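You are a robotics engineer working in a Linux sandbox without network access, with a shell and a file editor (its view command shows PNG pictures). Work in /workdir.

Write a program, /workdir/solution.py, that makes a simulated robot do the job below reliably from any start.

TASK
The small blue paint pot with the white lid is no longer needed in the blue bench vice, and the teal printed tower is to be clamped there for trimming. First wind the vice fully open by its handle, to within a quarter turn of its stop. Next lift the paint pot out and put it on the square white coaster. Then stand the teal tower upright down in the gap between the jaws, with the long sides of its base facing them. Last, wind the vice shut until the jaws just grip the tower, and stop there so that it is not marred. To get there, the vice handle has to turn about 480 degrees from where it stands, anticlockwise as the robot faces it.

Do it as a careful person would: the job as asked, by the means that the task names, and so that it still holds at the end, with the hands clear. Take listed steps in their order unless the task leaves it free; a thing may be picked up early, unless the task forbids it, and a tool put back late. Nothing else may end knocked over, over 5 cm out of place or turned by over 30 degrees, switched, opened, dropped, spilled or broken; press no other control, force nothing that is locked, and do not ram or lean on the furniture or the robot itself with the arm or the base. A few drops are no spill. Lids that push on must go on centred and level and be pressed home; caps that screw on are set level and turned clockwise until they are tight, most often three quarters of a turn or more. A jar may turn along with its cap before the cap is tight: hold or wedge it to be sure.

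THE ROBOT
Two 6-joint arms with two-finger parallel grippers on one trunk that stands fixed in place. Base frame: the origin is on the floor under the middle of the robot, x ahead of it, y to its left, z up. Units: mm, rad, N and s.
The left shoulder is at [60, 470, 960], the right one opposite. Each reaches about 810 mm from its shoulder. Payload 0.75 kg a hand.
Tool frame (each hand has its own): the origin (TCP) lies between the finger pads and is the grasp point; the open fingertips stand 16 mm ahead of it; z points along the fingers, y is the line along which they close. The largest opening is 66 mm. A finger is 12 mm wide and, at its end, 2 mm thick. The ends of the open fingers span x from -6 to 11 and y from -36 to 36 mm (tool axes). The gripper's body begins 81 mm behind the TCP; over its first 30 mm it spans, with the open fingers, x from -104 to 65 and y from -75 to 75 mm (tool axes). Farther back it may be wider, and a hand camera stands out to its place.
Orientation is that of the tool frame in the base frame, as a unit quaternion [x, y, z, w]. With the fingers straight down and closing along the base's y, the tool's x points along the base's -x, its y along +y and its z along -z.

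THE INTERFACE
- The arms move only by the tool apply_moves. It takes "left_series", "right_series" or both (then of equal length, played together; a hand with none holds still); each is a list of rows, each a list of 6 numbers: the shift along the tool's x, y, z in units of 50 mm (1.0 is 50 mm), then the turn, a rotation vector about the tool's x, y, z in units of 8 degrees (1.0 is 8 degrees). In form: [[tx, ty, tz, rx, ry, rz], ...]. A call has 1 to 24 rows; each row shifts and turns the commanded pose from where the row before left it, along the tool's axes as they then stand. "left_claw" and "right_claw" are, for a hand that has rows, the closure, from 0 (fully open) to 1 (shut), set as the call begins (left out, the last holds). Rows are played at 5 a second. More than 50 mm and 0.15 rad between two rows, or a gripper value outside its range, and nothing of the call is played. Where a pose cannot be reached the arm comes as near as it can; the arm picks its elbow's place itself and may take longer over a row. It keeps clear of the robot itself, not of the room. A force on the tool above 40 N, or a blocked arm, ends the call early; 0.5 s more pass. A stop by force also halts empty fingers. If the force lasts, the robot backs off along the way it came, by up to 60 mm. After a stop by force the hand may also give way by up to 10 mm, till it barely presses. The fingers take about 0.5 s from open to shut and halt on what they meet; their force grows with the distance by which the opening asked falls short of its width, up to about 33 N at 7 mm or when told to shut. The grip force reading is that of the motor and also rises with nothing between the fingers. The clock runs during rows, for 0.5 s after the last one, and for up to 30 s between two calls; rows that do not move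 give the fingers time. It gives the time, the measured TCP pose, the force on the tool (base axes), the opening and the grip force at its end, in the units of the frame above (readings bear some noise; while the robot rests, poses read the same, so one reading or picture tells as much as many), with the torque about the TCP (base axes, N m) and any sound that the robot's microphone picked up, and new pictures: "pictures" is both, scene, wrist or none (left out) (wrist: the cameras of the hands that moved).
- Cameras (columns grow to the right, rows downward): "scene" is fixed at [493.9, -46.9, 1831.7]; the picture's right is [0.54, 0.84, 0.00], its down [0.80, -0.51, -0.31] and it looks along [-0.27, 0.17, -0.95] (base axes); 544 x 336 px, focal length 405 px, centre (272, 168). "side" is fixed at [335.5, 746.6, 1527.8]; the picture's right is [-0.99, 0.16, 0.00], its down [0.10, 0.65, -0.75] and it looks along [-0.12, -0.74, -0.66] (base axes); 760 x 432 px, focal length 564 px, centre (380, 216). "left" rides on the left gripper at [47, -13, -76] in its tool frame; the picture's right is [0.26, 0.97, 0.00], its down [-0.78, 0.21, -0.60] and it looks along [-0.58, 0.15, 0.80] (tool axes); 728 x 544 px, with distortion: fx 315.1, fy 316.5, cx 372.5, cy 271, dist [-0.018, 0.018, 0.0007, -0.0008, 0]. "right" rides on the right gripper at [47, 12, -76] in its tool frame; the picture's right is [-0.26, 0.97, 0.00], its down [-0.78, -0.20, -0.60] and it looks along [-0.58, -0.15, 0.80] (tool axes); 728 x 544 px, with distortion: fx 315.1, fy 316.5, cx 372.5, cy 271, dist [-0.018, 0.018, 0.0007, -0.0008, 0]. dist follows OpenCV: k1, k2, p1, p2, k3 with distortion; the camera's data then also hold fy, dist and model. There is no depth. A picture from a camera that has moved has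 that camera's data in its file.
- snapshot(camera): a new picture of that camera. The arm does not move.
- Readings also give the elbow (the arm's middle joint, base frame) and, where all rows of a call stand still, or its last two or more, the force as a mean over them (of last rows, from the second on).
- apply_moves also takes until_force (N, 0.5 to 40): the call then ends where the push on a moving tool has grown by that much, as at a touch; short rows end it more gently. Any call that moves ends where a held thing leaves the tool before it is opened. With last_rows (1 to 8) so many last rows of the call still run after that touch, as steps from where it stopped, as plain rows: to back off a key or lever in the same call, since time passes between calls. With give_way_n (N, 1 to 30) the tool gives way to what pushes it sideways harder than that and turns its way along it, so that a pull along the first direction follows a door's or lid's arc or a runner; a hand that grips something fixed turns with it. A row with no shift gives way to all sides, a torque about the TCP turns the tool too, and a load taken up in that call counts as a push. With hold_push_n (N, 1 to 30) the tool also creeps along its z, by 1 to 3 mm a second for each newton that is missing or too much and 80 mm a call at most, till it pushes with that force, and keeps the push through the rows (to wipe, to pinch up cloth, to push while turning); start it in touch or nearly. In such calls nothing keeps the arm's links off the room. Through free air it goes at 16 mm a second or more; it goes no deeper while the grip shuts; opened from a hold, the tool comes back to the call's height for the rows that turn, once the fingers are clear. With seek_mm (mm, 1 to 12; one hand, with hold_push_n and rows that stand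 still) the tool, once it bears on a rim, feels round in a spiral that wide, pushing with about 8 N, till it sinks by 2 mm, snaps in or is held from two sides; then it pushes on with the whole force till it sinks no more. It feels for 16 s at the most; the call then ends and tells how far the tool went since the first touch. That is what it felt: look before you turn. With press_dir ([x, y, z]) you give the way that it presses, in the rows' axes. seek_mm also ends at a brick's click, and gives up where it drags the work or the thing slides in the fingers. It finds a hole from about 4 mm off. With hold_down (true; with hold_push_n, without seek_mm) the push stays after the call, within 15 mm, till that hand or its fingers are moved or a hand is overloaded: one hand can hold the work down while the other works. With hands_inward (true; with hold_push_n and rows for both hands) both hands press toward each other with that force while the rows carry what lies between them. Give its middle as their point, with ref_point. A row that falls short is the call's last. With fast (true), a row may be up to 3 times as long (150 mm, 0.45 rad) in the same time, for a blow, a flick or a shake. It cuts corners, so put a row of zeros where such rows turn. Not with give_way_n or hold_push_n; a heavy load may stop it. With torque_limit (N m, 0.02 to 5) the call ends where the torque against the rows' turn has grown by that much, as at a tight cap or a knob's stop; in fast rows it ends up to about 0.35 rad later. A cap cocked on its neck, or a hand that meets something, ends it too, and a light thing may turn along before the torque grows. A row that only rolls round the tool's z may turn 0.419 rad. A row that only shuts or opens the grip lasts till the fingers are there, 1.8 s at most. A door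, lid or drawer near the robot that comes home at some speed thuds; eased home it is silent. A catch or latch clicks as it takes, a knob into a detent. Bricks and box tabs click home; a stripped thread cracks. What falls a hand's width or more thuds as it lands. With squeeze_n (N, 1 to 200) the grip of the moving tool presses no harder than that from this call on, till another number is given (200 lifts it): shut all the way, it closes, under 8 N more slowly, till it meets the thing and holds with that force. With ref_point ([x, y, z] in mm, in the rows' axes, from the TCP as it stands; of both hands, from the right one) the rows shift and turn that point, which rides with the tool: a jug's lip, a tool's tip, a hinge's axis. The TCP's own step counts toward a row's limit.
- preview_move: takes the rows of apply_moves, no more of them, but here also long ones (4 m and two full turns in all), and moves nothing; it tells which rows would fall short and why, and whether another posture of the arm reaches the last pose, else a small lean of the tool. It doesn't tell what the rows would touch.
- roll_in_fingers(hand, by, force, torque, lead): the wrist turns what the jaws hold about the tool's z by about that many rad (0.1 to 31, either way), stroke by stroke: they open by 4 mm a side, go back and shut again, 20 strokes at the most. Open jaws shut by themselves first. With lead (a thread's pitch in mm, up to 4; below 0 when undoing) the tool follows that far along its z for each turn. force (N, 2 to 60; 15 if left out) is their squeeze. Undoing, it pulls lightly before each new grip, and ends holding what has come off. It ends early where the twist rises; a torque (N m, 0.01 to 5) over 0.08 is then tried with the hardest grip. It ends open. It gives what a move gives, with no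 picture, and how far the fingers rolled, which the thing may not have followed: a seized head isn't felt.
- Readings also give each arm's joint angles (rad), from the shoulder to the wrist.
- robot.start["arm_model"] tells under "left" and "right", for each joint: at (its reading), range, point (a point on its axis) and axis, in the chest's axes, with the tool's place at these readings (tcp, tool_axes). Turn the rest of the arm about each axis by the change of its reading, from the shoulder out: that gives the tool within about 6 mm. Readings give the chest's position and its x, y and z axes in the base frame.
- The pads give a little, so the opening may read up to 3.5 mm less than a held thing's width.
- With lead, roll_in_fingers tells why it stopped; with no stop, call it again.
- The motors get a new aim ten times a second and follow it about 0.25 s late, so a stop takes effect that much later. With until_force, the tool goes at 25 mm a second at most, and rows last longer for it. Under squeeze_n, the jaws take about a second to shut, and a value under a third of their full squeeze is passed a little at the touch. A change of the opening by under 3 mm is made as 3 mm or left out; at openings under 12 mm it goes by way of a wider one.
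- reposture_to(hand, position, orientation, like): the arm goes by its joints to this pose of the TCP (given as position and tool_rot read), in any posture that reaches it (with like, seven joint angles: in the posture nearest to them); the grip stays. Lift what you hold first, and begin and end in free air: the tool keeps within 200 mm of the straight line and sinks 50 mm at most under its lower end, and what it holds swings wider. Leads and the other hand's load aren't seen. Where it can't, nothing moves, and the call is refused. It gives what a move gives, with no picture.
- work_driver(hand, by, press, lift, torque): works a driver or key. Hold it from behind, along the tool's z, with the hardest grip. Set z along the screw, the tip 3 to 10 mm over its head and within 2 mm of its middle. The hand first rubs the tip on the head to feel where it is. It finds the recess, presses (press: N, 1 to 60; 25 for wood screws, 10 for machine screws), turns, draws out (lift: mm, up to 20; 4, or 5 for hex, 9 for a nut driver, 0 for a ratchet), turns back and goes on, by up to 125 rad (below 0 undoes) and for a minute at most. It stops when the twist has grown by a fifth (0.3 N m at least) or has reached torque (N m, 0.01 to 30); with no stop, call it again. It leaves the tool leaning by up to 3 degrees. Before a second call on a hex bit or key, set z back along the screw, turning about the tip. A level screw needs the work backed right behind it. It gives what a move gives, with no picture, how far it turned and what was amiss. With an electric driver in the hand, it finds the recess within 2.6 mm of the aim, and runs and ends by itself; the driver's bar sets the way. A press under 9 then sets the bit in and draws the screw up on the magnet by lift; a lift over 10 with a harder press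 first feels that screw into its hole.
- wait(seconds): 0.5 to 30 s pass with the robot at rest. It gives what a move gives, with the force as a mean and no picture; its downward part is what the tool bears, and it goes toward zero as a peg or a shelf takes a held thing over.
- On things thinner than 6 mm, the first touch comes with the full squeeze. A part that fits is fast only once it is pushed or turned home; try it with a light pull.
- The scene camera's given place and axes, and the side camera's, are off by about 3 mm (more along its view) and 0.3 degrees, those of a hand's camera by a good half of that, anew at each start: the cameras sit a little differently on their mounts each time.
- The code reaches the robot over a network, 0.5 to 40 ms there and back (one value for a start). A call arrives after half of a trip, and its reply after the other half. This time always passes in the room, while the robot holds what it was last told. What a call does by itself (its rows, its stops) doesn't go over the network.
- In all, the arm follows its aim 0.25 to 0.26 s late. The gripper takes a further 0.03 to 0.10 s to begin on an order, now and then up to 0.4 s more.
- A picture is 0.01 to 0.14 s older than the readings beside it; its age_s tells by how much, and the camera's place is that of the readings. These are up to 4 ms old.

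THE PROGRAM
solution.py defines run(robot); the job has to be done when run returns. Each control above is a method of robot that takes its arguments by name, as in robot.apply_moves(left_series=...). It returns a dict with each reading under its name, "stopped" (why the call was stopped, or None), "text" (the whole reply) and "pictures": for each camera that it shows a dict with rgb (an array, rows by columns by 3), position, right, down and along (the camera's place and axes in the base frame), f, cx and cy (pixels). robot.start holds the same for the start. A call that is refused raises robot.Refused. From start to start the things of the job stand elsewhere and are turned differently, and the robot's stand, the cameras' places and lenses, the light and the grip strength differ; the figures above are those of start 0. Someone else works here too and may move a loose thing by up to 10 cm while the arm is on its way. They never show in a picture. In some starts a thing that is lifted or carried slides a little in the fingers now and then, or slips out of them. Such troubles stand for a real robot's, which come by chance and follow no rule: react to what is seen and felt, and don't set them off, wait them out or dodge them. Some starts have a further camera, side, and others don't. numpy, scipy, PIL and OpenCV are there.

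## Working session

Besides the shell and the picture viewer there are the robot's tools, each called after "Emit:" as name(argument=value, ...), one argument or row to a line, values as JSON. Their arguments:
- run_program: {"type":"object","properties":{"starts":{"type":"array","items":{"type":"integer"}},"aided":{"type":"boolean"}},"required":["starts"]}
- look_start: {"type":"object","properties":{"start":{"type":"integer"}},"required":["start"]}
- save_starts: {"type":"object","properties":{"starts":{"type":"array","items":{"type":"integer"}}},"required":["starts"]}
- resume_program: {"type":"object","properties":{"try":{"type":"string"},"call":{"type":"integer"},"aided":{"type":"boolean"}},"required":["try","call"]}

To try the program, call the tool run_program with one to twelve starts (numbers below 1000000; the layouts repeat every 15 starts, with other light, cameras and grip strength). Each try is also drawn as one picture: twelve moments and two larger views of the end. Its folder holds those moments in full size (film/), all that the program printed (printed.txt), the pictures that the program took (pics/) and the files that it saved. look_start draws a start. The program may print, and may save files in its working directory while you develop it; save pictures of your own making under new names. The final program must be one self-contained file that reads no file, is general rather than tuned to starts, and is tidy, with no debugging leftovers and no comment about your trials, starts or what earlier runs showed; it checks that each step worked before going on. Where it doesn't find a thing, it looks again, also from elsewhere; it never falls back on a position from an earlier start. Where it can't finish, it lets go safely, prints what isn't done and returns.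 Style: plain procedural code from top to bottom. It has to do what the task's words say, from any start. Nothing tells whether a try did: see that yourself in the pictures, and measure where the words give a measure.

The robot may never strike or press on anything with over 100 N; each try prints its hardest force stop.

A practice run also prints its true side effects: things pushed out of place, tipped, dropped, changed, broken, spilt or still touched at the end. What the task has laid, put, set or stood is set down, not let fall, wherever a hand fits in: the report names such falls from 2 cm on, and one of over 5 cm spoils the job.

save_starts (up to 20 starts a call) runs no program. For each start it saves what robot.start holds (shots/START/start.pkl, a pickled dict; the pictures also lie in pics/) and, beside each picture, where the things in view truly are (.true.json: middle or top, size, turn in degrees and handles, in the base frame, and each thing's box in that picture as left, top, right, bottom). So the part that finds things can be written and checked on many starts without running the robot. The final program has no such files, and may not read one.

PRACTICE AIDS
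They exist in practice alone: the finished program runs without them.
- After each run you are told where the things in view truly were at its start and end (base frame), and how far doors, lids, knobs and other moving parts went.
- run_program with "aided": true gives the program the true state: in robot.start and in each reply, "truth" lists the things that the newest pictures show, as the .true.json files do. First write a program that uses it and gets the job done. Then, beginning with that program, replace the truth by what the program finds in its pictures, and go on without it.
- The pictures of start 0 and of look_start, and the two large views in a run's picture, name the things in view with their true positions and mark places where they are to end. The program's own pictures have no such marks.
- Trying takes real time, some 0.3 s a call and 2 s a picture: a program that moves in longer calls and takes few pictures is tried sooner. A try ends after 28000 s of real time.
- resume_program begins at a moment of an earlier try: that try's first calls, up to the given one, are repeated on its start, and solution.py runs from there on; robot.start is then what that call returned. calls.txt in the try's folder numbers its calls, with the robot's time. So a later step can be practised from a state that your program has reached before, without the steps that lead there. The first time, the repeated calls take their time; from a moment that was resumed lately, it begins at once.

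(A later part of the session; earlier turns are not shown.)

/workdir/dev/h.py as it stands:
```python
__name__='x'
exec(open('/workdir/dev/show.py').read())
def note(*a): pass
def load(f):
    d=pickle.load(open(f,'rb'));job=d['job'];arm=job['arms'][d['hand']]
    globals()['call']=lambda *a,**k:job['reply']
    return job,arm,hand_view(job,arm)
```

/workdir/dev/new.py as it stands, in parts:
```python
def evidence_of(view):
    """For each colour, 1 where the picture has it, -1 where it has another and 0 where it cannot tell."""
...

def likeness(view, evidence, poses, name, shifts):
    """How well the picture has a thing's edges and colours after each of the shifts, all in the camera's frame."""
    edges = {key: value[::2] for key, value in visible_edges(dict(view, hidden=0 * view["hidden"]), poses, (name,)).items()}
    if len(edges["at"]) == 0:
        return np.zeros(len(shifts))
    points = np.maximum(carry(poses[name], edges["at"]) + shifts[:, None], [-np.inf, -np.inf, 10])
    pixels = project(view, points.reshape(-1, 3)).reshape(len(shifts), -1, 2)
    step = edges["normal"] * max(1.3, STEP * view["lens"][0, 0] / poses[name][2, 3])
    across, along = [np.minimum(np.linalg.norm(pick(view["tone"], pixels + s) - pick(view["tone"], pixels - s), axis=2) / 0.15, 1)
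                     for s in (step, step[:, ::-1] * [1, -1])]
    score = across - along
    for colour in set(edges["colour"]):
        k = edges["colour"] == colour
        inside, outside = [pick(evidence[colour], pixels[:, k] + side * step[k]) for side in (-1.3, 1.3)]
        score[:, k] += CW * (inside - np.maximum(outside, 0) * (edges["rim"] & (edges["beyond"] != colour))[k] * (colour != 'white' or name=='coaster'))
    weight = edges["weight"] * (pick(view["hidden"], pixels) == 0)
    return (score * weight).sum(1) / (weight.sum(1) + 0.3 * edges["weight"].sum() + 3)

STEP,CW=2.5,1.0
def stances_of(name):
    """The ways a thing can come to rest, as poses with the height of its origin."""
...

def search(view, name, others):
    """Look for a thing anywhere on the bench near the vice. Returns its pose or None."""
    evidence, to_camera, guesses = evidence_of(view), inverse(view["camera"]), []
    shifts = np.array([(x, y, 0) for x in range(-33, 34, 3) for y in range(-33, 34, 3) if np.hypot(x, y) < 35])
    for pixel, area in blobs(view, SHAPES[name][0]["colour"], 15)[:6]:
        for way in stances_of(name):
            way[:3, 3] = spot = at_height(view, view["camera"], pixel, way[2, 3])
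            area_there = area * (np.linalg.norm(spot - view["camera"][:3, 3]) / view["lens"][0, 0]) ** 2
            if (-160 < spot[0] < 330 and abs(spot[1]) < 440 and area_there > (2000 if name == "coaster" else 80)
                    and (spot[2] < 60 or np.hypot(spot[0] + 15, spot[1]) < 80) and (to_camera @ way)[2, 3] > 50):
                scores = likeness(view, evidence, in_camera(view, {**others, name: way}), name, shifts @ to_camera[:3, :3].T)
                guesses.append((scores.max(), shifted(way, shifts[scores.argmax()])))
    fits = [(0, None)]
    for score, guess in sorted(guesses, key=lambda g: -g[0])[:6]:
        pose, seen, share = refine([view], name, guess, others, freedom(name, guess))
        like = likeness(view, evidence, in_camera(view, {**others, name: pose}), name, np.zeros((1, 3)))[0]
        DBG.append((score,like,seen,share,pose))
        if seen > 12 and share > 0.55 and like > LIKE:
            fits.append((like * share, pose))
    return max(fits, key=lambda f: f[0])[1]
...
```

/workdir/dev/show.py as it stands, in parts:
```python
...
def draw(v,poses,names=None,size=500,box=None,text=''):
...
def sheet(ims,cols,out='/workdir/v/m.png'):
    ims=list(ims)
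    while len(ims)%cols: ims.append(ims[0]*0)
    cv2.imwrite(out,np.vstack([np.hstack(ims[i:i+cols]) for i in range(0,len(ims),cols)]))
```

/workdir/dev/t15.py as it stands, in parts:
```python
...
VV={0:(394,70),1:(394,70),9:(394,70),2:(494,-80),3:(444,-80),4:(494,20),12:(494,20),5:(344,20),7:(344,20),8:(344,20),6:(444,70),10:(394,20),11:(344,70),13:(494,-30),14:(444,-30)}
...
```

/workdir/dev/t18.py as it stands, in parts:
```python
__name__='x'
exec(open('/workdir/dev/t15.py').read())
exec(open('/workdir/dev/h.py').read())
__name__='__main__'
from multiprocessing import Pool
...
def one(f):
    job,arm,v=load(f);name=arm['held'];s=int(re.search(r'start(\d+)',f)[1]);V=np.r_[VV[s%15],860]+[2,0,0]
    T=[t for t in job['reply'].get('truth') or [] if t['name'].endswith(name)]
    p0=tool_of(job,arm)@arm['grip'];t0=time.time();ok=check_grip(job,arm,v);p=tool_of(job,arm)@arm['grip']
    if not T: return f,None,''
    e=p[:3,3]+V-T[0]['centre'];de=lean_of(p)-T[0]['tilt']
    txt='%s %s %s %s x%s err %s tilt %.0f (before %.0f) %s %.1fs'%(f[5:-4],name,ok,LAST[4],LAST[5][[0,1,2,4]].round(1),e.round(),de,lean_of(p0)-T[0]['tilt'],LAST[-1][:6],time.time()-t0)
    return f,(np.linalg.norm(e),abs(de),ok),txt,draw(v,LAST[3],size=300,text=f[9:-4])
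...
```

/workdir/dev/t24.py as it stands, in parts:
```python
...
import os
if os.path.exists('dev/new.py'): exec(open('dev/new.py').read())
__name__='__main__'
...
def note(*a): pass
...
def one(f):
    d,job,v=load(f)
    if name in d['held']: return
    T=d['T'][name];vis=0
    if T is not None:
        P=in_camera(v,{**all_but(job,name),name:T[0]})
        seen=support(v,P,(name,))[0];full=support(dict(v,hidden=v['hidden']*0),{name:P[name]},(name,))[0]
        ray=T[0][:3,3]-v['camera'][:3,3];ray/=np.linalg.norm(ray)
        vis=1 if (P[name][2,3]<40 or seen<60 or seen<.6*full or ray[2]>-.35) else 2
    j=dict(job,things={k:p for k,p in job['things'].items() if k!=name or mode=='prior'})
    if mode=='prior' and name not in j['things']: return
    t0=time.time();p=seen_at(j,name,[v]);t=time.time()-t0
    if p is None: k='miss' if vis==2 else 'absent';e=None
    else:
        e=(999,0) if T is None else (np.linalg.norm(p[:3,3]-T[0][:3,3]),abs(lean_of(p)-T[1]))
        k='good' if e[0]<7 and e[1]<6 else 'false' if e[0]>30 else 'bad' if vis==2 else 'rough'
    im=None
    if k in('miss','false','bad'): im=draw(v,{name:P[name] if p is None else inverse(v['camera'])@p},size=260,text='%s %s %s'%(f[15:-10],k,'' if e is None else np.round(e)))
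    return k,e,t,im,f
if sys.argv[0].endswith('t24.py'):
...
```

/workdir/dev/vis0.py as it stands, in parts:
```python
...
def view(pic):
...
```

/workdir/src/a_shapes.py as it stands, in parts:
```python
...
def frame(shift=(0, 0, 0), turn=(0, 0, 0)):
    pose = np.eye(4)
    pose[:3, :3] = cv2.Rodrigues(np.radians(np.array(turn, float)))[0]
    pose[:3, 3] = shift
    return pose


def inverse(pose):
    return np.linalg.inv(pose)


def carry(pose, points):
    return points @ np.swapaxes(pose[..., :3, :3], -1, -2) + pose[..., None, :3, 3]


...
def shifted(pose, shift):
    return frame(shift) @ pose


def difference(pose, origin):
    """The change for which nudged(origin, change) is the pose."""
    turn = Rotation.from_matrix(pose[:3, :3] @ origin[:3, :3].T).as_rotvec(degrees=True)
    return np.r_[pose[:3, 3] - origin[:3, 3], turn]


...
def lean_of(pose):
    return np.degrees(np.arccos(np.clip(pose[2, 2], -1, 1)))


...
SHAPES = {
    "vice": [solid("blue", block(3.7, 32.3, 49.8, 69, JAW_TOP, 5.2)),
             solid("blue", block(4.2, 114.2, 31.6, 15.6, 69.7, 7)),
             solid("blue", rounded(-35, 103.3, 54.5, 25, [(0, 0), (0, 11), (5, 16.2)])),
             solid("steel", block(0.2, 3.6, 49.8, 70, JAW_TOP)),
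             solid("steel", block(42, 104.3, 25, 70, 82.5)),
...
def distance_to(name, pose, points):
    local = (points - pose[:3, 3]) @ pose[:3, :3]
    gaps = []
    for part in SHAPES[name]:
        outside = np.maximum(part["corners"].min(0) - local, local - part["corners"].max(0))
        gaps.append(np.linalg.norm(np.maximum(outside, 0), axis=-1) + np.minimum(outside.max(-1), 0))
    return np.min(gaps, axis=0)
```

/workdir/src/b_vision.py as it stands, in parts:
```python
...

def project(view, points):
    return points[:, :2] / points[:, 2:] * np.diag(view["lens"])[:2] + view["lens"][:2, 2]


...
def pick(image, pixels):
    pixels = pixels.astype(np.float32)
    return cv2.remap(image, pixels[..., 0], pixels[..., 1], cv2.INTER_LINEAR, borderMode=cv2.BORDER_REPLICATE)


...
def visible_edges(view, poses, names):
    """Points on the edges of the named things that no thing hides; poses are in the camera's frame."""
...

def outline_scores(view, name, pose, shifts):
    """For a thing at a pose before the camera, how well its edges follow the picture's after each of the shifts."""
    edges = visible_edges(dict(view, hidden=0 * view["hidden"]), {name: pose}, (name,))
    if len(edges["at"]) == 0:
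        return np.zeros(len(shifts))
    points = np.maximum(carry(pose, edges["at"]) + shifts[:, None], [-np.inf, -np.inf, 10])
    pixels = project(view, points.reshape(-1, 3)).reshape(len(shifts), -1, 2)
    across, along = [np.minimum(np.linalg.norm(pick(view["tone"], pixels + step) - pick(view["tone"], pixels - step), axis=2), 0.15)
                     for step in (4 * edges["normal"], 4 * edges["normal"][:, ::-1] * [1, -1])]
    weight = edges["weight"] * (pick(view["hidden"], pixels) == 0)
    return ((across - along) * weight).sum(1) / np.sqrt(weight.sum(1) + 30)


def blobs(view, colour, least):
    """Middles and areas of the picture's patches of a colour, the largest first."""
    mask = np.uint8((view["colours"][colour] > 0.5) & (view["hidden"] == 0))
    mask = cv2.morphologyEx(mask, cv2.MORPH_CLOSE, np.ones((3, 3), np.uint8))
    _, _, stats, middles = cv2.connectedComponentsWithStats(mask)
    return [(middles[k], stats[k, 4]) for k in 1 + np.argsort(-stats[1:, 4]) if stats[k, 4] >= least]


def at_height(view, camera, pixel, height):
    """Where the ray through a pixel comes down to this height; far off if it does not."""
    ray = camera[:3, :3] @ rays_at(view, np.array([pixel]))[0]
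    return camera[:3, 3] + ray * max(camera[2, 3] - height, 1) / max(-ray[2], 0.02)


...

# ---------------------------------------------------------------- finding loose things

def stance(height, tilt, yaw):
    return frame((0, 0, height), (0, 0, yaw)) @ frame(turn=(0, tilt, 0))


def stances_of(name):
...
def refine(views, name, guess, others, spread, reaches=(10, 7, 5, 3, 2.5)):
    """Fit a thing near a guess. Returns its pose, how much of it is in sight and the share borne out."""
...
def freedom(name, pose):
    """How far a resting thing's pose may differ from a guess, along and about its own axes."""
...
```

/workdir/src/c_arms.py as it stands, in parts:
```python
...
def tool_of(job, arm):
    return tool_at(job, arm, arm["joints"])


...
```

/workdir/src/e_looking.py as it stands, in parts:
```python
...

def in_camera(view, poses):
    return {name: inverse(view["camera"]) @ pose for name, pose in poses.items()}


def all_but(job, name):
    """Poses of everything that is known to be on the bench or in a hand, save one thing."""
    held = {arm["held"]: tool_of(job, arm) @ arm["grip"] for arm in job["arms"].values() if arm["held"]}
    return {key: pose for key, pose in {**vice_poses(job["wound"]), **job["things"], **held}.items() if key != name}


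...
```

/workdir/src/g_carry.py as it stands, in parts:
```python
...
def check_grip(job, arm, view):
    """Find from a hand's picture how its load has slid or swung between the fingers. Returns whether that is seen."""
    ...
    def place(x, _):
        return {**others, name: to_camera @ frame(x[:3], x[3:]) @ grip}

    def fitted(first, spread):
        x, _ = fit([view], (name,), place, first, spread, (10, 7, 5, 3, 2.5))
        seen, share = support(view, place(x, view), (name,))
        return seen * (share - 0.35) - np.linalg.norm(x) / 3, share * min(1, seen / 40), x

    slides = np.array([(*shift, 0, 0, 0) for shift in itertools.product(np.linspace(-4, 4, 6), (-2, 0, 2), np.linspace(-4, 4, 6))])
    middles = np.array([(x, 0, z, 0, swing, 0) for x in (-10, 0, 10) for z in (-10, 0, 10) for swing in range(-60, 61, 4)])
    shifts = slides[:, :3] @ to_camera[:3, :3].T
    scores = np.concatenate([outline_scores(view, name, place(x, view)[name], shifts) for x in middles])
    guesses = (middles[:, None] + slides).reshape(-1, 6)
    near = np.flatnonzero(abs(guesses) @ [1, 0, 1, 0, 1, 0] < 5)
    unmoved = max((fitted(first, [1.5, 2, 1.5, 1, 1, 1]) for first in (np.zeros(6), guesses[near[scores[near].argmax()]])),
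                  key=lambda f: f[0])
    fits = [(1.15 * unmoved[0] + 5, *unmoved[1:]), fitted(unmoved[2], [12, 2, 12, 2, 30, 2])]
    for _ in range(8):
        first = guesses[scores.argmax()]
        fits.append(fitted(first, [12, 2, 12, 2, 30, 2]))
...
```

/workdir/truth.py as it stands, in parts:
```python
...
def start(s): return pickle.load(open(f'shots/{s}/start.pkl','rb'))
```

View /workdir/v/m.png

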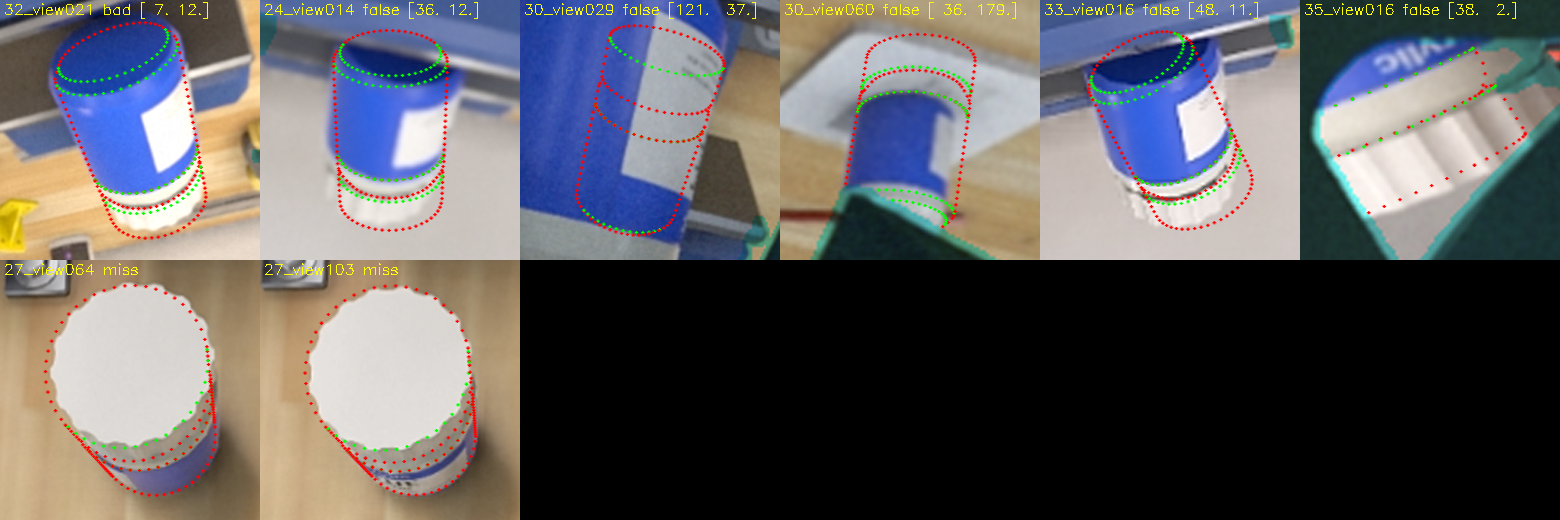

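```bash
cd /workdir && export OMP_NUM_THREADS=1 OPENBLAS_NUM_THREADS=1; python3 dev/t24.py coaster search 3; cp v/m.png v/c.png; python3 dev/t24.py tower search 3; python3 -c "
import cv2,numpy as np
a,b=cv2.imread('v/m.png'),cv2.imread('v/c.png');b=np.pad(b,((0,0),(0,a.shape[1]-b.shape[1]),(0,0)));cv2.imwrite('v/m.png',np.vstack([a,b]))"
```

```text
coaster search {'absent': 60, 'good': 85, 'false': 3, 'miss': 1} time mean 0.2 max 0.5 err [1.55 0.18]
tower search {'absent': 62, 'good': 58, 'false': 11, 'rough': 4, 'bad': 1} time mean 0.5 max 1.0 err [2.17 0.2 ]
```

View /workdir/v/m.png

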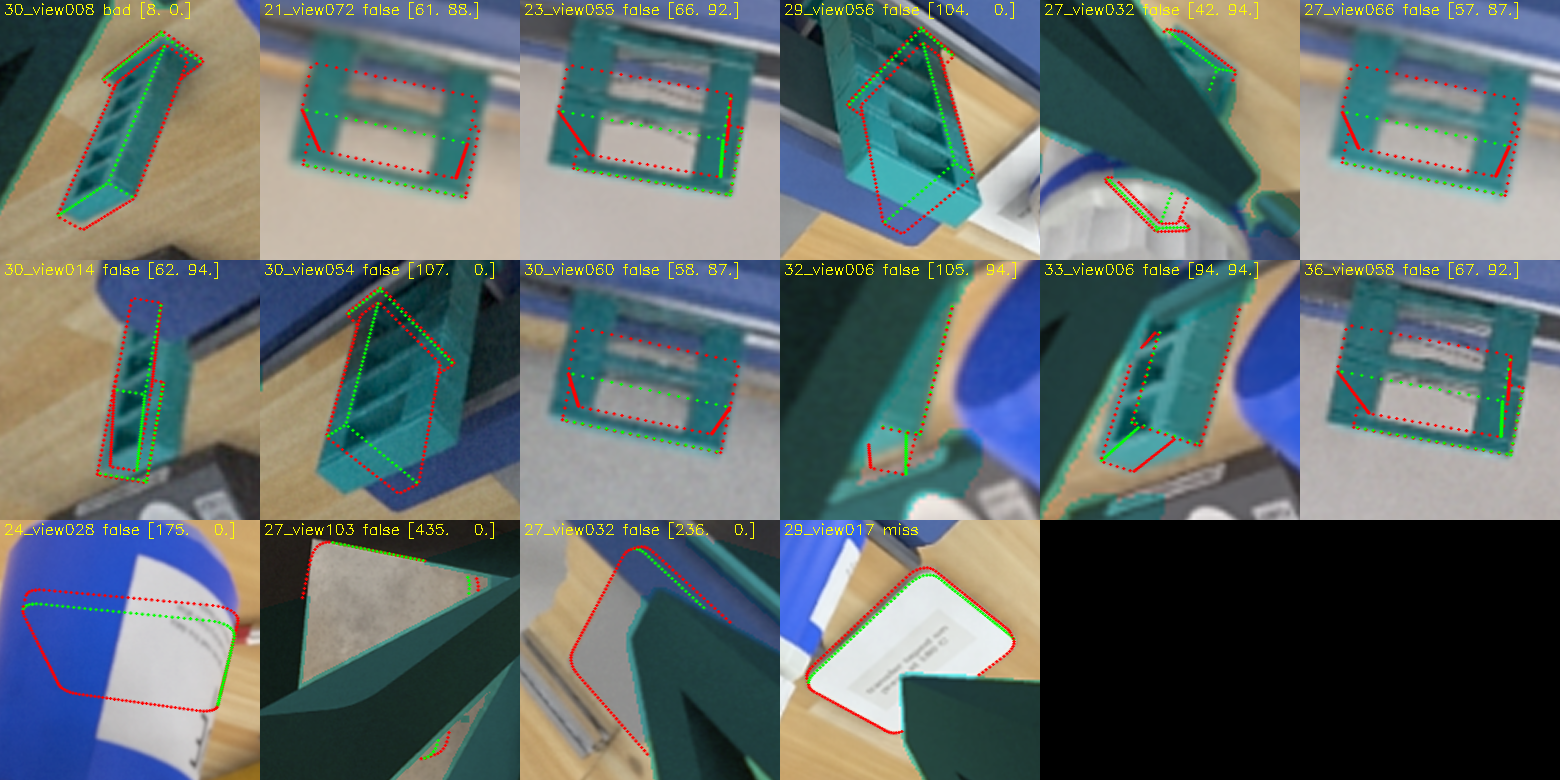

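```bash
cd /workdir && python3 - <<'E'
s=open('dev/t24.py').read()
s=s.replace("    return k,e,t,im,f","    dbg=[x[:4] for x in globals().get('DBG',[]) if x[4] is p];globals().get('DBG',[]).clear()\n    return k,e,t,im,f,dbg")
s+='''
  for k in('good','rough','bad','false'):
    D=np.array([r[5][0] for r in R if r[0]==k and r[5]])
    if len(D): print(' ',k,'like',np.sort(D[:,1])[::1 if k=='good' else -1][:12],'\\n       share',D[np.argsort(D[:,1]),3][::1 if k=='good' else -1][:12],'\\n       seen',D[np.argsort(D[:,1]),2][::1 if k=='good' else -1][:12].round(), 'median like %.2f'%np.median(D[:,1]))
'''
open('dev/t24.py','w').write(s)
E
export OMP_NUM_THREADS=1 OPENBLAS_NUM_THREADS=1; for n in tower coaster pot; do python3 dev/t24.py $n search 2; done
```

```text
tower search {'absent': 96, 'good': 92, 'false': 13, 'rough': 3} time mean 0.5 max 1.0 err [2.3  0.22]
  good like [0.67 0.68 0.71 0.71 0.72 0.72 0.72 0.73 0.75 0.75 0.76 0.76] 
       share [0.9  0.91 0.84 0.94 0.93 0.92 0.9  0.97 0.96 0.96 1.   0.96] 
       seen [43. 18. 48. 48. 45. 46. 21. 28. 43. 48. 27. 44.] median like 1.01
  rough like [1.03 0.89 0.72] 
       share [1.   0.97 0.65] 
       seen [118.  46.  32.] median like 0.89
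  false like [0.87 0.86 0.83 0.74 0.71 0.7  0.67 0.63 0.59 0.57 0.54 0.53] 
       share [0.83 0.78 0.66 0.66 0.87 0.63 0.73 0.76 0.71 0.76 0.66 0.64] 
       seen [16. 26. 38. 39. 14. 18. 26. 47. 47. 48. 46. 52.] median like 0.67
coaster search {'absent': 91, 'good': 128, 'false': 4, 'rough': 1} time mean 0.2 max 0.6 err [1.28 0.18]
  good like [0.87 0.95 1.05 1.06 1.06 1.07 1.09 1.1  1.1  1.11 1.11 1.12] 
       share [0.85 0.83 0.83 0.75 0.84 0.77 1.   0.78 1.   0.61 0.76 0.95] 
       seen [ 51.  75. 104.  65. 109.  77. 132.  74.  67.  79. 104.  49.] median like 1.29
  rough like [1.17] 
       share [0.84] 
       seen [71.] median like 1.17
  false like [0.93 0.77 0.59 0.5 ] 
       share [1.   0.88 0.94 0.84] 
       seen [41. 19. 35. 19.] median like 0.68
pot search {'good': 75, 'rough': 18, 'absent': 83, 'miss': 5, 'false': 8, 'bad': 1} time mean 0.9 max 4.4 err [1.6  0.81]
  good like [0.51 0.52 0.54 0.54 0.54 0.55 0.57 0.58 0.6  0.61 0.66 0.67] 
       share [0.83 0.92 0.84 0.8  0.84 0.77 0.78 0.75 0.82 0.8  0.93 0.94] 
       seen [ 63. 124.  63.  41.  46.  34.  35.  34.  65.  42. 128.  62.] median like 0.77
  rough like [0.9  0.84 0.82 0.69 0.67 0.65 0.65 0.63 0.61 0.6  0.59 0.59] 
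       share [0.73 0.87 0.76 0.57 0.62 0.6  0.61 0.58 0.59 0.66 0.58 0.68] 
       seen [104.  84.  77.  59.  59.  59.  59.  44.  40.  54.  54.  19.] median like 0.60
  bad like [0.65] 
       share [0.61] 
       seen [151.] median like 0.65
  false like [0.85 0.79 0.79 0.78 0.76 0.75 0.69 0.64] 
       share [0.98 0.61 0.6  0.76 0.62 0.7  0.68 0.78] 
       seen [35. 45. 19. 28. 45. 25. 51. 14.] median like 0.77
```

```bash
cd /workdir && python3 - <<'E'
s=open('dev/new.py').read()
s=s[:s.index('def search')]+'''
def best_fit(view, name, others, guesses, within, count):
    """Slide each guess about, level, and fit those that look best. Returns the likeness, the share borne out and the pose."""
    evidence, slid = evidence_of(view), []
    shifts = np.array([(x, y, 0) for x in range(-33, 34, 3) for y in range(-33, 34, 3) if np.hypot(x, y) <= within])
    for guess in guesses:
        scores = likeness(view, evidence, in_camera(view, {**others, name: guess}), name, shifts @ view["camera"][:3, :3])
        slid.append((scores.max(), shifted(guess, shifts[scores.argmax()])))
    fits = [(0, 0, None)]
    for _, guess in sorted(slid, key=lambda s: -s[0])[:count]:
        pose, seen, share = refine([view], name, guess, others, freedom(name, guess))
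        poses = in_camera(view, {**others, name: pose})
        if seen > max(12, MINLEN * min(1.8, view["lens"][0, 0] / poses[name][2, 3])):
            fits.append((likeness(view, evidence, poses, name, np.zeros((1, 3)))[0], share, pose))
    return max(fits, key=lambda f: f[0] * f[1])
MINLEN=20

def search(view, name, others):
    """Look for a thing anywhere on the bench near the vice."""
    guesses = []
    for pixel, area in blobs(view, SHAPES[name][0]["colour"], 15)[:6]:
        for way in stances_of(name):
            way[:3, 3] = spot = at_height(view, view["camera"], pixel, way[2, 3])
            area_there = area * (np.linalg.norm(spot - view["camera"][:3, 3]) / view["lens"][0, 0]) ** 2
            if (-160 < spot[0] < 330 and abs(spot[1]) < 440 and area_there > (2000 if name == "coaster" else 80)
                    and (spot[2] < 60 or np.hypot(spot[0] + 15, spot[1]) < 80)):
                guesses.append(way)
    return best_fit(view, name, others, guesses, 34, 6)


def sighted(view, name, others, before):
    """A thing's pose in a picture, or None. Where it was before counts for more than the rest of the bench."""
    fits = [(0, 0, None)]
    if before is not None and (inverse(view["camera"]) @ before)[2, 3] > 40:
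        fits += [best_fit(view, name, others, [before], within, 1) for within in (0, 15)]
    like, share, pose = max(fits, key=lambda f: f[0] * f[1])
    if share < 0.85:
        found = search(view, name, others)
        if found[0] > LEAST_LIKENESS[name] and found[1] > 0.7 and (share <= 0.6 or found[0] * found[1] > 1.15 * like * share):
            like, share, pose = found
    DBG.append((0,like,0,share,pose))
    return pose if share > 0.6 else None
LEAST_LIKENESS=dict(pot=.5,tower=.65,coaster=.95)

def seen_at(job, name, views):
    """Where the pictures show a thing, or None."""
    others = all_but(job, name)
    found = [pose for pose in (sighted(view, name, others, job["things"].get(name)) for view in views) if pose is not None]
    if len(found) > 1:
        fits = [refine(views, name, pose, others, freedom(name, pose), (5, 3, 2.5)) for pose in found]
        return max(fits, key=lambda f: f[1] * (f[2] - 0.4))[0]
    return found[0] if found else None
DBG=[]
'''
open('dev/new.py','w').write(s)
E
export OMP_NUM_THREADS=1 OPENBLAS_NUM_THREADS=1; for n in tower coaster pot; do python3 dev/t24.py $n search 2 | head -1;  python3 dev/t24.py $n prior 1; cp v/m.png v/$n.png; done
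```

```text
tower search {'absent': 113, 'good': 87, 'rough': 2, 'false': 2} time mean 0.5 max 1.1 err [2.28 0.24]
tower prior {'good': 217, 'rough': 17, 'absent': 152} time mean 0.1 max 1.4 err [2.34 0.32]
  good like [0.41 0.43 0.63 0.65 0.66 0.66 0.67 0.67 0.68 0.69 0.69 0.69] 
       share [0.69 0.63 0.83 0.92 0.92 0.86 0.81 0.86 1.   0.94 0.87 0.97] 
       seen [0. 0. 0. 0. 0. 0. 0. 0. 0. 0. 0. 0.] median like 0.99
  rough like [1.06 0.96 0.91 0.86 0.83 0.83 0.83 0.83 0.75 0.74 0.72 0.71] 
       share [1.   0.95 1.   1.   1.   1.   1.   0.98 0.94 1.   0.94 1.  ] 
       seen [0. 0. 0. 0. 0. 0. 0. 0. 0. 0. 0. 0.] median like 0.75
coaster search {'absent': 96, 'good': 125, 'miss': 2, 'rough': 1} time mean 0.2 max 0.5 err [1.27 0.18]
coaster prior {'absent': 151, 'good': 279, 'rough': 13, 'false': 2, 'bad': 1, 'miss': 1} time mean 0.1 max 0.6 err [1.61 0.29]
  good like [0.55 0.7  0.73 0.74 0.75 0.78 0.78 0.79 0.81 0.81 0.81 0.81] 
       share [0.93 0.99 1.   0.98 0.91 0.92 0.88 0.9  0.97 0.99 0.97 0.95] 
       seen [0. 0. 0. 0. 0. 0. 0. 0. 0. 0. 0. 0.] median like 1.29
  rough like [1.25 1.17 0.83 0.8  0.77 0.75 0.72 0.69 0.66 0.66 0.63 0.61] 
       share [0.96 0.84 0.92 0.84 0.86 0.94 0.92 0.92 0.93 0.94 0.91 0.93] 
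       seen [0. 0. 0. 0. 0. 0. 0. 0. 0. 0. 0. 0.] median like 0.72
  bad like [1.34] 
       share [0.98] 
       seen [0.] median like 1.34
  false like [1.01 0.98] 
       share [1. 1.] 
       seen [0. 0.] median like 0.99
pot search {'good': 75, 'absent': 104, 'miss': 8, 'false': 2, 'rough': 1} time mean 0.9 max 4.0 err [1.42 0.84]
pot prior {'good': 229, 'rough': 18, 'absent': 128, 'false': 3} time mean 0.4 max 3.3 err [1.64 0.83]
  good like [0.02 0.31 0.32 0.33 0.37 0.39 0.45 0.46 0.46 0.47 0.48 0.49] 
       share [0.84 0.71 0.69 0.77 0.9  0.86 0.93 0.8  0.87 0.89 0.94 0.93] 
       seen [0. 0. 0. 0. 0. 0. 0. 0. 0. 0. 0. 0.] median like 0.75
  rough like [0.81 0.61 0.59 0.59 0.56 0.53 0.53 0.5  0.5  0.48 0.45 0.41] 
       share [0.82 0.83 0.86 0.86 0.9  0.89 0.86 0.86 0.9  0.89 0.66 0.65] 
       seen [0. 0. 0. 0. 0. 0. 0. 0. 0. 0. 0. 0.] median like 0.49
  false like [0.78 0.76 0.72] 
       share [0.76 0.77 0.78] 
       seen [0. 0. 0.] median like 0.76
```

```bash
cd /workdir && python3 -c "
import cv2,numpy as np
a,b=cv2.imread('v/pot.png'),cv2.imread('v/coaster.png');w=max(a.shape[1],b.shape[1]);cv2.imwrite('v/m.png',np.vstack([np.pad(x,((0,0),(0,w-x.shape[1]),(0,0))) for x in (a,b)]))"
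```

```text
(no output)
```

View /workdir/v/m.png

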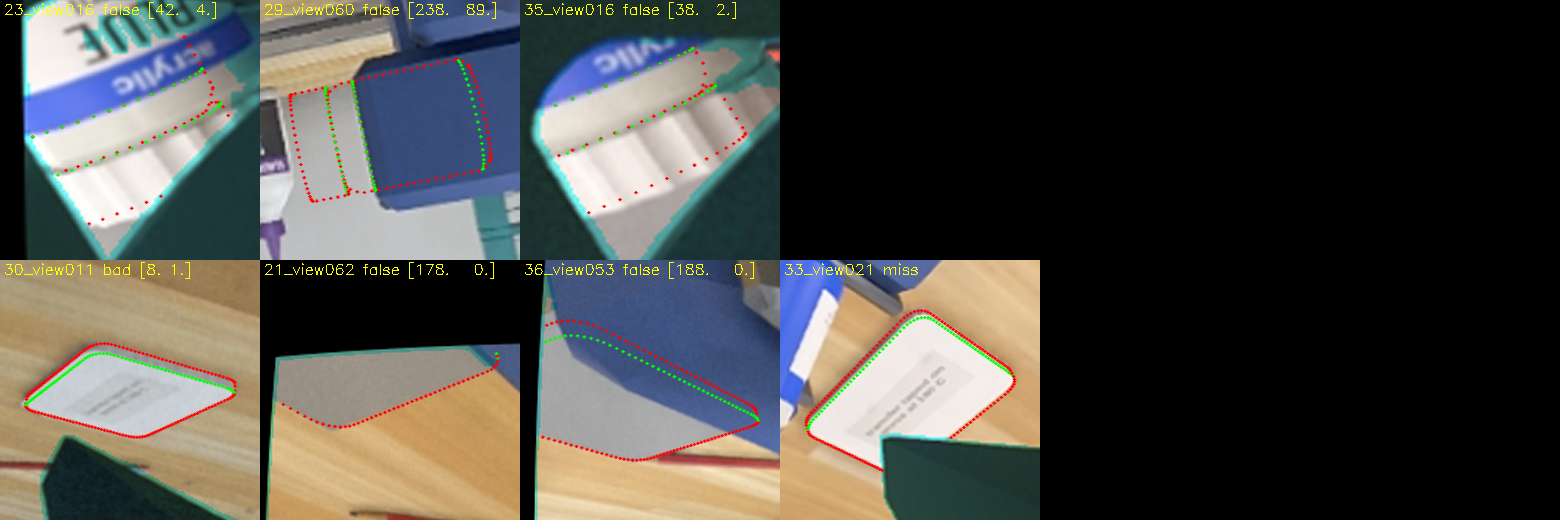

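```bash
cd /workdir && python3 - <<'E'
s=open('dev/new.py').read()
s=s.replace('''        if seen > max(12, MINLEN * min(1.8, view["lens"][0, 0] / poses[name][2, 3])):
''','''        room = min(distance_to(key, others[key], carry(pose, SHAPES[name][0]["at"])).min() for key in ("vice", "jaw"))
        if room > -7 and seen > max(12, MINLEN * min(1.8, view["lens"][0, 0] / poses[name][2, 3])):
''')
open('dev/new.py','w').write(s)
E
export OMP_NUM_THREADS=1 OPENBLAS_NUM_THREADS=1; for n in tower coaster pot; do python3 dev/t24.py $n prior 1 | head -1; cp v/m.png v/$n.png; done;  python3 -c "
import cv2,numpy as np
a,b=cv2.imread('v/pot.png'),cv2.imread('v/coaster.png');w=max(a.shape[1],b.shape[1]);cv2.imwrite('v/m.png',np.vstack([np.pad(x,((0,0),(0,w-x.shape[1]),(0,0))) for x in (a,b)]))"; ls runs/020_start36/pics | head -50 | tr '\n' ' '
```

```text
tower prior {'good': 217, 'rough': 16, 'absent': 153} time mean 0.1 max 1.2 err [2.34 0.32]
coaster prior {'absent': 151, 'good': 279, 'rough': 13, 'false': 2, 'bad': 1, 'miss': 1} time mean 0.1 max 0.5 err [1.61 0.29]
pot prior {'good': 236, 'rough': 11, 'absent': 129, 'false': 2} time mean 0.4 max 3.3 err [1.67 0.83]
000_left.json 000_left.png 000_right.json 000_right.png 000_scene.json 000_scene.png 000_side.json 000_side.png 004_scene.json 004_scene.png 005_side.json 005_side.png 008_right.json 008_right.png 010_right.json 010_right.png 015_left.json 015_left.png 017_left.json 017_left.png 020_left.json 020_left.png 022_left.json 022_left.png 045_left.json 045_left.png 049_left.json 049_left.png 051_left.json 051_left.png 054_left.json 054_left.png 056_left.json 056_left.png 064_left.json 064_left.png 073_left.json 073_left.png 075_scene.json 075_scene.png 076_side.json 076_side.png 080_left.json 080_left.png 090_left.json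 090_left.png 093_left.json 093_left.png 098_right.json 098_right.png 
```

View /workdir/v/m.png

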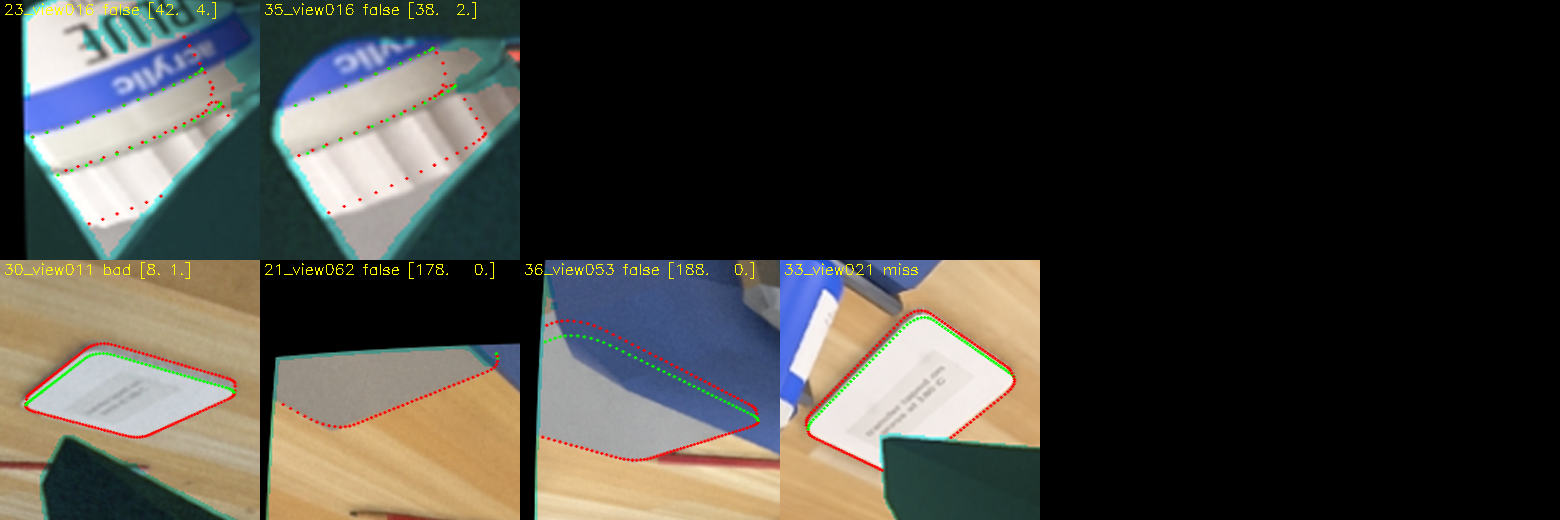

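```bash
cd /workdir && export OMP_NUM_THREADS=1 OPENBLAS_NUM_THREADS=1; echo before; python3 dev/t18.py 017 019 020 | cut -c1-200; python3 - <<'E'
import re
new=open('dev/new.py').read()
def fn(src,name):
    a=src.index('def '+name+'(');m=re.search(r'\n\n\n|\n[A-Za-z]',src[src.index('\n',a)+1:]);return src[a:src.index('\n',a)+1+m.start()] if m else src[a:].rstrip('\n')
p='src/b_vision.py';s=open(p).read()
for n in('evidence_of','stances_of'): s=s.replace(fn(s,n),fn(new,n).rstrip('\n'))
s=s.replace(fn(s,'outline_scores'),'''def likeness(view, evidence, poses, name, shifts):
    """How well the picture has a thing's edges and colours after each of the shifts, all in the camera's frame."""
    edges = {key: value[::2] for key, value in visible_edges(dict(view, hidden=0 * view["hidden"]), poses, (name,)).items()}
    if len(edges["at"]) == 0:
        return np.zeros(len(shifts))
    points = np.maximum(carry(poses[name], edges["at"]) + shifts[:, None], [-np.inf, -np.inf, 10])
    pixels = project(view, points.reshape(-1, 3)).reshape(len(shifts), -1, 2)
    step = edges["normal"] * np.clip(2.5 * view["lens"][0, 0] / poses[name][2, 3], 1.3, 6)
    across, along = [np.minimum(np.linalg.norm(pick(view["tone"], pixels + s) - pick(view["tone"], pixels - s), axis=2) / 0.15, 1)
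                     for s in (step, step[:, ::-1] * [1, -1])]
    score = across - along
    for colour in set(edges["colour"]):
        k = edges["colour"] == colour
        inside, outside = [pick(evidence[colour], pixels[:, k] + side * step[k]) for side in (-1.3, 1.3)]
        ends_there = (edges["rim"] & (edges["beyond"] != colour))[k] & (colour == SHAPES[name][0]["colour"])
        score[:, k] += inside - np.maximum(outside, 0) * ends_there
    weight = edges["weight"] * (pick(view["hidden"], pixels) == 0)
    return (score * weight).sum(1) / (weight.sum(1) + 0.3 * edges["weight"].sum() + 3)''')
s=s[:s.index('def search(')]+'''def best_fit(view, name, others, guesses, within, count):
    """Slide each guess about, level, and fit those that look best. Returns the likeness, the share borne out and the pose."""
    evidence, slid = evidence_of(view), []
    shifts = np.array([(x, y, 0) for x in range(-33, 34, 3) for y in range(-33, 34, 3) if np.hypot(x, y) <= within])
    for guess in guesses:
        scores = likeness(view, evidence, in_camera(view, {**others, name: guess}), name, shifts @ view["camera"][:3, :3])
        slid.append((scores.max(), shifted(guess, shifts[scores.argmax()])))
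    fits = [(0, 0, None)]
    for _, guess in sorted(slid, key=lambda s: -s[0])[:count]:
        pose, seen, share = refine([view], name, guess, others, freedom(name, guess))
        poses = in_camera(view, {**others, name: pose})
        room = min(distance_to(key, others[key], carry(pose, SHAPES[name][0]["at"])).min() for key in ("vice", "jaw"))
        if room > -7 and seen > np.clip(20 * view["lens"][0, 0] / poses[name][2, 3], 12, 36):
            fits.append((likeness(view, evidence, poses, name, np.zeros((1, 3)))[0], share, pose))
    return max(fits, key=lambda f: f[0] * f[1])


def guesses_for(view, name):
    """Each way in which a thing could rest at a patch of its colour, on the bench near the vice or in the vice."""
    for (pixel, area), way in itertools.product(blobs(view, SHAPES[name][0]["colour"], 15)[:6], stances_of(name)):
        spot = at_height(view, view["camera"], pixel, way[2, 3])
        true_area = area * (np.linalg.norm(spot - view["camera"][:3, 3]) / view["lens"][0, 0]) ** 2
        if (-160 < spot[0] < 330 and abs(spot[1]) < 440 and true_area > (2000 if name == "coaster" else 80)
                and (spot[2] < 60 or np.hypot(spot[0] + 15, spot[1]) < 80)):
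            yield shifted(way, spot * [1, 1, 0])


def sighted(view, name, others, before):
    """A thing's pose in a picture, or None. Where it was before counts for more than the rest of the bench."""
    fits = [(0, 0, None)]
    if before is not None and (inverse(view["camera"]) @ before)[2, 3] > 40:
        fits += [best_fit(view, name, others, [before], within, 1) for within in (0, 15)]
    like, share, pose = max(fits, key=lambda f: f[0] * f[1])
    if share < 0.85:
        found = best_fit(view, name, others, guesses_for(view, name), 34, 6)
        if found[0] > LEAST_LIKENESS[name] and found[1] > 0.7 and (share <= 0.6 or found[0] * found[1] > 1.15 * like * share):
            like, share, pose = found
            note("search", name, pose[:3, 3], lean_of(pose))
    note(name, "", view, {} if pose is None else in_camera(view, {name: pose}), "like %.2f share %.2f" % (like, share), pose is not None and before is not None and difference(pose, before))
    return pose if share > 0.6 else None
'''
s=s.replace('''# ---------------------------------------------------------------- finding loose things

''','''# ---------------------------------------------------------------- finding loose things

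LEAST_LIKENESS = {"pot": 0.5, "tower": 0.65, "coaster": 0.95}


''')
s=s.replace('''def project(view''','''def in_camera(view, poses):
    return {name: inverse(view["camera"]) @ pose for name, pose in poses.items()}


def project(view''',1)
open(p,'w').write(s)
p='src/e_looking.py';s=open(p).read()
s=s.replace(fn(s,'in_camera')+'\n\n\n','').replace(fn(s,'sighted')+'\n\n\n','')
s=s.replace(fn(s,'seen_at'),fn(new,'seen_at').rstrip('\n'))
open(p,'w').write(s)
p='src/g_carry.py';s=open(p).read()
s=s.replace('''    shifts = slides[:, :3] @ to_camera[:3, :3].T
    scores = np.concatenate([outline_scores(view, name, place(x, view)[name], shifts) for x in middles])''','''    evidence, shifts = evidence_of(view), slides[:, :3] @ to_camera[:3, :3].T
    scores = np.concatenate([likeness(view, evidence, {name: place(x, view)[name]}, name, shifts) for x in middles])''')
open(p,'w').write(s)
E
mv dev/new.py dev/new_old.py; echo after; python3 dev/t18.py 017 019 020 | cut -c1-200; for n in tower coaster pot; do python3 dev/t24.py $n prior 2 | head -1; python3 dev/t24.py $n search 3 | head -1; done
```

```text
before
017_start21/held031 pot True share 0.88 x[ 0.3  0.5 -0.9 -1.8] err [-5.  0.  4.] tilt -1 (before -3) [40, 38, 40, 46, 40, 37] 0.8s
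017_start21/held036 pot True share 0.72 x[-0.   0.3 -0.1  0.4] err [-6. -5.  2.] tilt -1 (before -1) [44, 35, 35, 35, 35, 34] 0.8s
017_start21/held041 pot True share 0.81 x[ 0.2 -0.2  0.   0.2] err [-8. -6.  2.] tilt 0 (before 0) [52, 37, 37, 37, 37, 15] 0.8s
019_start21/held061 tower True share 0.82 x[ 0.3 -1.6 -0.5  0.2] err [-1.  4. -5.] tilt 1 (before 1) [50, 49, 49, 47, 47, 49] 0.7s
019_start26/held051 tower False share 0.53 x[-0.  -2.3  0.1 -0.1] err [-0.  2.  3.] tilt -4 (before -4) [20, 14, -1, 10, 14, -1] 0.6s
019_start29/held033 pot True share 0.89 x[-0.1  0.3 -0.2 -0.1] err [1. 1. 2.] tilt -6 (before -6) [42, 30, 9, 24, 10, 9] 0.7s
019_start29/held035 pot True share 0.90 x[-0.2  0.  -0.1 -0.2] err [2. 1. 3.] tilt -9 (before -9) [30, 21, 6, 12, 6, 20] 0.7s
020_start30/held049 tower True share 0.84 x[ 1.   0.  -0.5  0.2] err [ 5.  4. -0.] tilt 1 (before 1) [61, 58, -6, -6, -36, -47] 0.6s
140 median [1.51 0.6  1.  ] p90 [3.42 1.24 1.  ]  0.9s
after
017_start21/held031 pot True share 0.86 x[ 0.3  0.5 -0.9 -1.8] err [-5.  0.  4.] tilt -1 (before -3) [40, 38, -28, -5, 43, 29] 0.7s
017_start21/held036 pot True share 0.71 x[-0.   0.3 -0.1  0.4] err [-6. -5.  2.] tilt -1 (before -1) [42, 35, -29, -28, -14, 9] 0.7s
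017_start21/held041 pot True share 0.81 x[ 0.2 -0.2  0.   0.2] err [-8. -6.  2.] tilt 0 (before 0) [52, 37, -32, -17, -20, 11] 0.7s
019_start27/held037 pot True share 0.73 x[-0.5  0.8 -0.1 -0. ] err [ 1. -9. -2.] tilt -37 (before -37) [26, 24, 23, 14, 14, 14] 0.6s
019_start27/held040 pot True share 0.83 x[-0.4  0.1  0.  -0. ] err [-0. -9. -4.] tilt -37 (before -37) [31, 20, 23, 21, 23, 21] 0.6s
019_start29/held033 pot True share 0.89 x[-0.1  0.3 -0.2 -0.1] err [1. 1. 2.] tilt -6 (before -6) [42, 30, 12, -4, 12, 24] 0.6s
019_start29/held035 pot True share 0.90 x[-0.2  0.  -0.1 -0.2] err [2. 1. 3.] tilt -9 (before -9) [30, 20, 2, 1, 2, 2] 0.6s
020_start30/held049 tower True share 0.84 x[ 1.   0.  -0.5  0.2] err [ 5.  4. -0.] tilt 1 (before 1) [61, 58, 56, 56, 56, 31] 0.5s
140 median [1.51 0.61 1.  ] p90 [3.42 1.45 1.  ]  0.7s
tower prior {'good': 109, 'rough': 9, 'absent': 75} time mean 0.1 max 0.9 err [2.32 0.31]
tower search {'absent': 75, 'good': 57, 'bad': 1, 'false': 2, 'rough': 1} time mean 0.4 max 1.0 err [2.1  0.23]
coaster prior {'absent': 79, 'good': 140, 'rough': 5} time mean 0.1 max 0.5 err [1.56 0.3 ]
coaster search {'absent': 66, 'good': 80, 'miss': 3} time mean 0.2 max 0.4 err [1.5  0.18]
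pot prior {'good': 122, 'rough': 4, 'absent': 63, 'false': 1} time mean 0.5 max 3.9 err [1.78 0.78]
pot search {'good': 53, 'absent': 67, 'miss': 4, 'rough': 1, 'false': 1} time mean 0.8 max 3.9 err [1.38 0.87]
```

```bash
cd /workdir && export OMP_NUM_THREADS=1 OPENBLAS_NUM_THREADS=1; python3 - <<'E'
p='src/b_vision.py';s=open(p).read()
s=s.replace("def likeness(view, evidence, poses, name, shifts):","def likeness(view, evidence, poses, name, shifts, unseen=3):").replace('0.3 * edges["weight"].sum() + 3)','0.3 * edges["weight"].sum() + unseen)')
open(p,'w').write(s)
p='src/g_carry.py';s=open(p).read()
s=s.replace("name, shifts) for x in middles])","name, shifts, 50) for x in middles])")
open(p,'w').write(s)
E
cat > dev/t25.py <<'E'
# in-hand fits from a deliberately wrong prior (mimics slides)
__name__='x'
exec(open('/workdir/dev/t15.py').read())
exec(open('/workdir/dev/h.py').read())
if len(sys.argv)>1 and sys.argv[1]=='old':
    o=open('bak/src_ctx5a/b_vision.py').read();exec(o[o.index('def outline_scores'):o.index('def blobs')])
    def likeness(view,ev,poses,name,shifts,u): return outline_scores(view,name,poses[name],shifts)
__name__='__main__'
from multiprocessing import Pool
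cv2.setNumThreads(1)
def note(*a):
    if a[0]=='held': globals()['LAST']=a
def one(f):
    job,arm,v=load(f);name=arm['held'];s=int(re.search(r'start(\d+)',f)[1]);V=np.r_[VV[s%15],860]+[2,0,0]
    T=[t for t in job['reply'].get('truth') or [] if t['name'].endswith(name)]
    if not T: return []
    g0=arm['grip'].copy();r=np.random.RandomState(len(f)+int(f[-7:-4])+s);out=[]
    if abs(lean_of(tool_of(job,arm)@g0)-T[0]['tilt'])>4: return []
    for k in range(2):
        x=np.r_[r.uniform(-9,9),0,r.uniform(-9,9),0,r.uniform(-30,30),0];arm['grip']=inverse(frame(x[:3],x[3:]))@g0
        ok=check_grip(job,arm,v);d=difference(arm['grip'],g0)
        out.append((name,'unseen' if not ok else 'good' if np.linalg.norm(d[:3])<5 and np.linalg.norm(d[3:])<6 else 'wrong',f,x,d,draw(v,LAST[3],size=260,text=f[9:-4])))
    return out
R=sum(Pool(2).map(one,sorted(glob.glob('runs/0[12][79 0]*/held*.pkl'))),[])
from collections import Counter
print(Counter(r[:2] for r in R))
b=[r for r in R if r[1]=='wrong']
for r in b[:12]: print(r[2],r[3].round(),r[4].round())
if b: sheet([r[5] for r in b][:18],6)
E
python3 dev/t18.py 017 019 020 | cut -c1-200; python3 dev/t25.py old | head -1;  python3 dev/t25.py
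```

```text
017_start21/held031 pot True share 0.86 x[ 0.3  0.5 -0.8 -1.7] err [-5.  0.  4.] tilt -1 (before -3) [40, 38, -5, -4, 29, 43] 0.7s
017_start21/held036 pot True share 0.71 x[-0.   0.3 -0.1  0.4] err [-6. -5.  2.] tilt -1 (before -1) [42, 35, 9, -30, -35, -14] 0.7s
017_start21/held041 pot True share 0.81 x[ 0.2 -0.2  0.   0.2] err [-8. -6.  2.] tilt 0 (before 0) [52, 37, 11, -32, -31, -17] 0.8s
019_start26/held051 tower False share 0.53 x[-0.  -2.3  0.1 -0. ] err [-0.  2.  3.] tilt -4 (before -4) [20, 14, 5, -3, -1, 0] 0.5s
019_start29/held033 pot True share 0.89 x[-0.1  0.3 -0.2 -0.1] err [1. 1. 2.] tilt -6 (before -6) [42, 30, 30, 22, 30, 29] 0.6s
019_start29/held035 pot True share 0.90 x[-0.2  0.  -0.1 -0.2] err [2. 1. 3.] tilt -9 (before -9) [30, 20, 3, 10, 14, 2] 0.6s
020_start30/held049 tower True share 0.84 x[ 1.   0.  -0.5  0.2] err [ 5.  4. -0.] tilt 1 (before 1) [61, 58, 56, 56, 54, -7] 0.5s
140 median [1.53 0.6  1.  ] p90 [3.09 1.29 1.  ]  0.8s
Counter({('pot', 'good'): 146, ('tower', 'good'): 100, ('tower', 'wrong'): 8, ('tower', 'unseen'): 6})
Counter({('pot', 'good'): 139, ('tower', 'good'): 100, ('tower', 'wrong'): 9, ('tower', 'unseen'): 5, ('pot', 'unseen'): 4, ('pot', 'wrong'): 3})
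runs/017_start21/held041.pkl [  7.   0.  -6.   0. -14.   0.] [-6. -0. -1. -0.  8.  0.]
runs/017_start21/held067.pkl [-8.  0. -9.  0. 17.  0.] [-0. -1. -5.  0. -2. -1.]
runs/017_start21/held069.pkl [  8.   0.   1.   0. -26.   0.] [-0. -1. -0.  0.  7.  1.]
runs/019_start21/held061.pkl [-7.  0.  3.  0. -7.  0.] [-1. -2. -5.  1. -2.  0.]
runs/019_start21/held061.pkl [ 2.  0.  3.  0. 11.  0.] [-1. -2. -5.  1. -2.  0.]
runs/019_start24/held051.pkl [ -1.   0.  -6.   0. -20.   0.] [ 1. -0. -2.  0.  8. -0.]
runs/019_start29/held032.pkl [ -0.   0.  -4.   0. -15.   0.] [ 5. -0. -4.  0. -5.  0.]
runs/020_start27/held035.pkl [-6.  0. -6.  0. 29.  0.] [ -6.  -0.   3.   0. -21.  -0.]
runs/020_start27/held059.pkl [-6.  0.  7.  0. 26.  0.] [-1.  0.  0.  0. -8. -0.]
runs/020_start30/held053.pkl [  5.   0.  -4.   0. -21.   0.] [-2. -0. -1.  0. 15.  0.]
runs/020_start32/held059.pkl [  6.   0.  -0.   0. -18.   0.] [ 0.  0. -2.  0. -9.  0.]
runs/020_start32/held059.pkl [  5.   0.   2.   0. -27.   0.] [ -1.   0.  -1.  -0. -10.  -0.]
```

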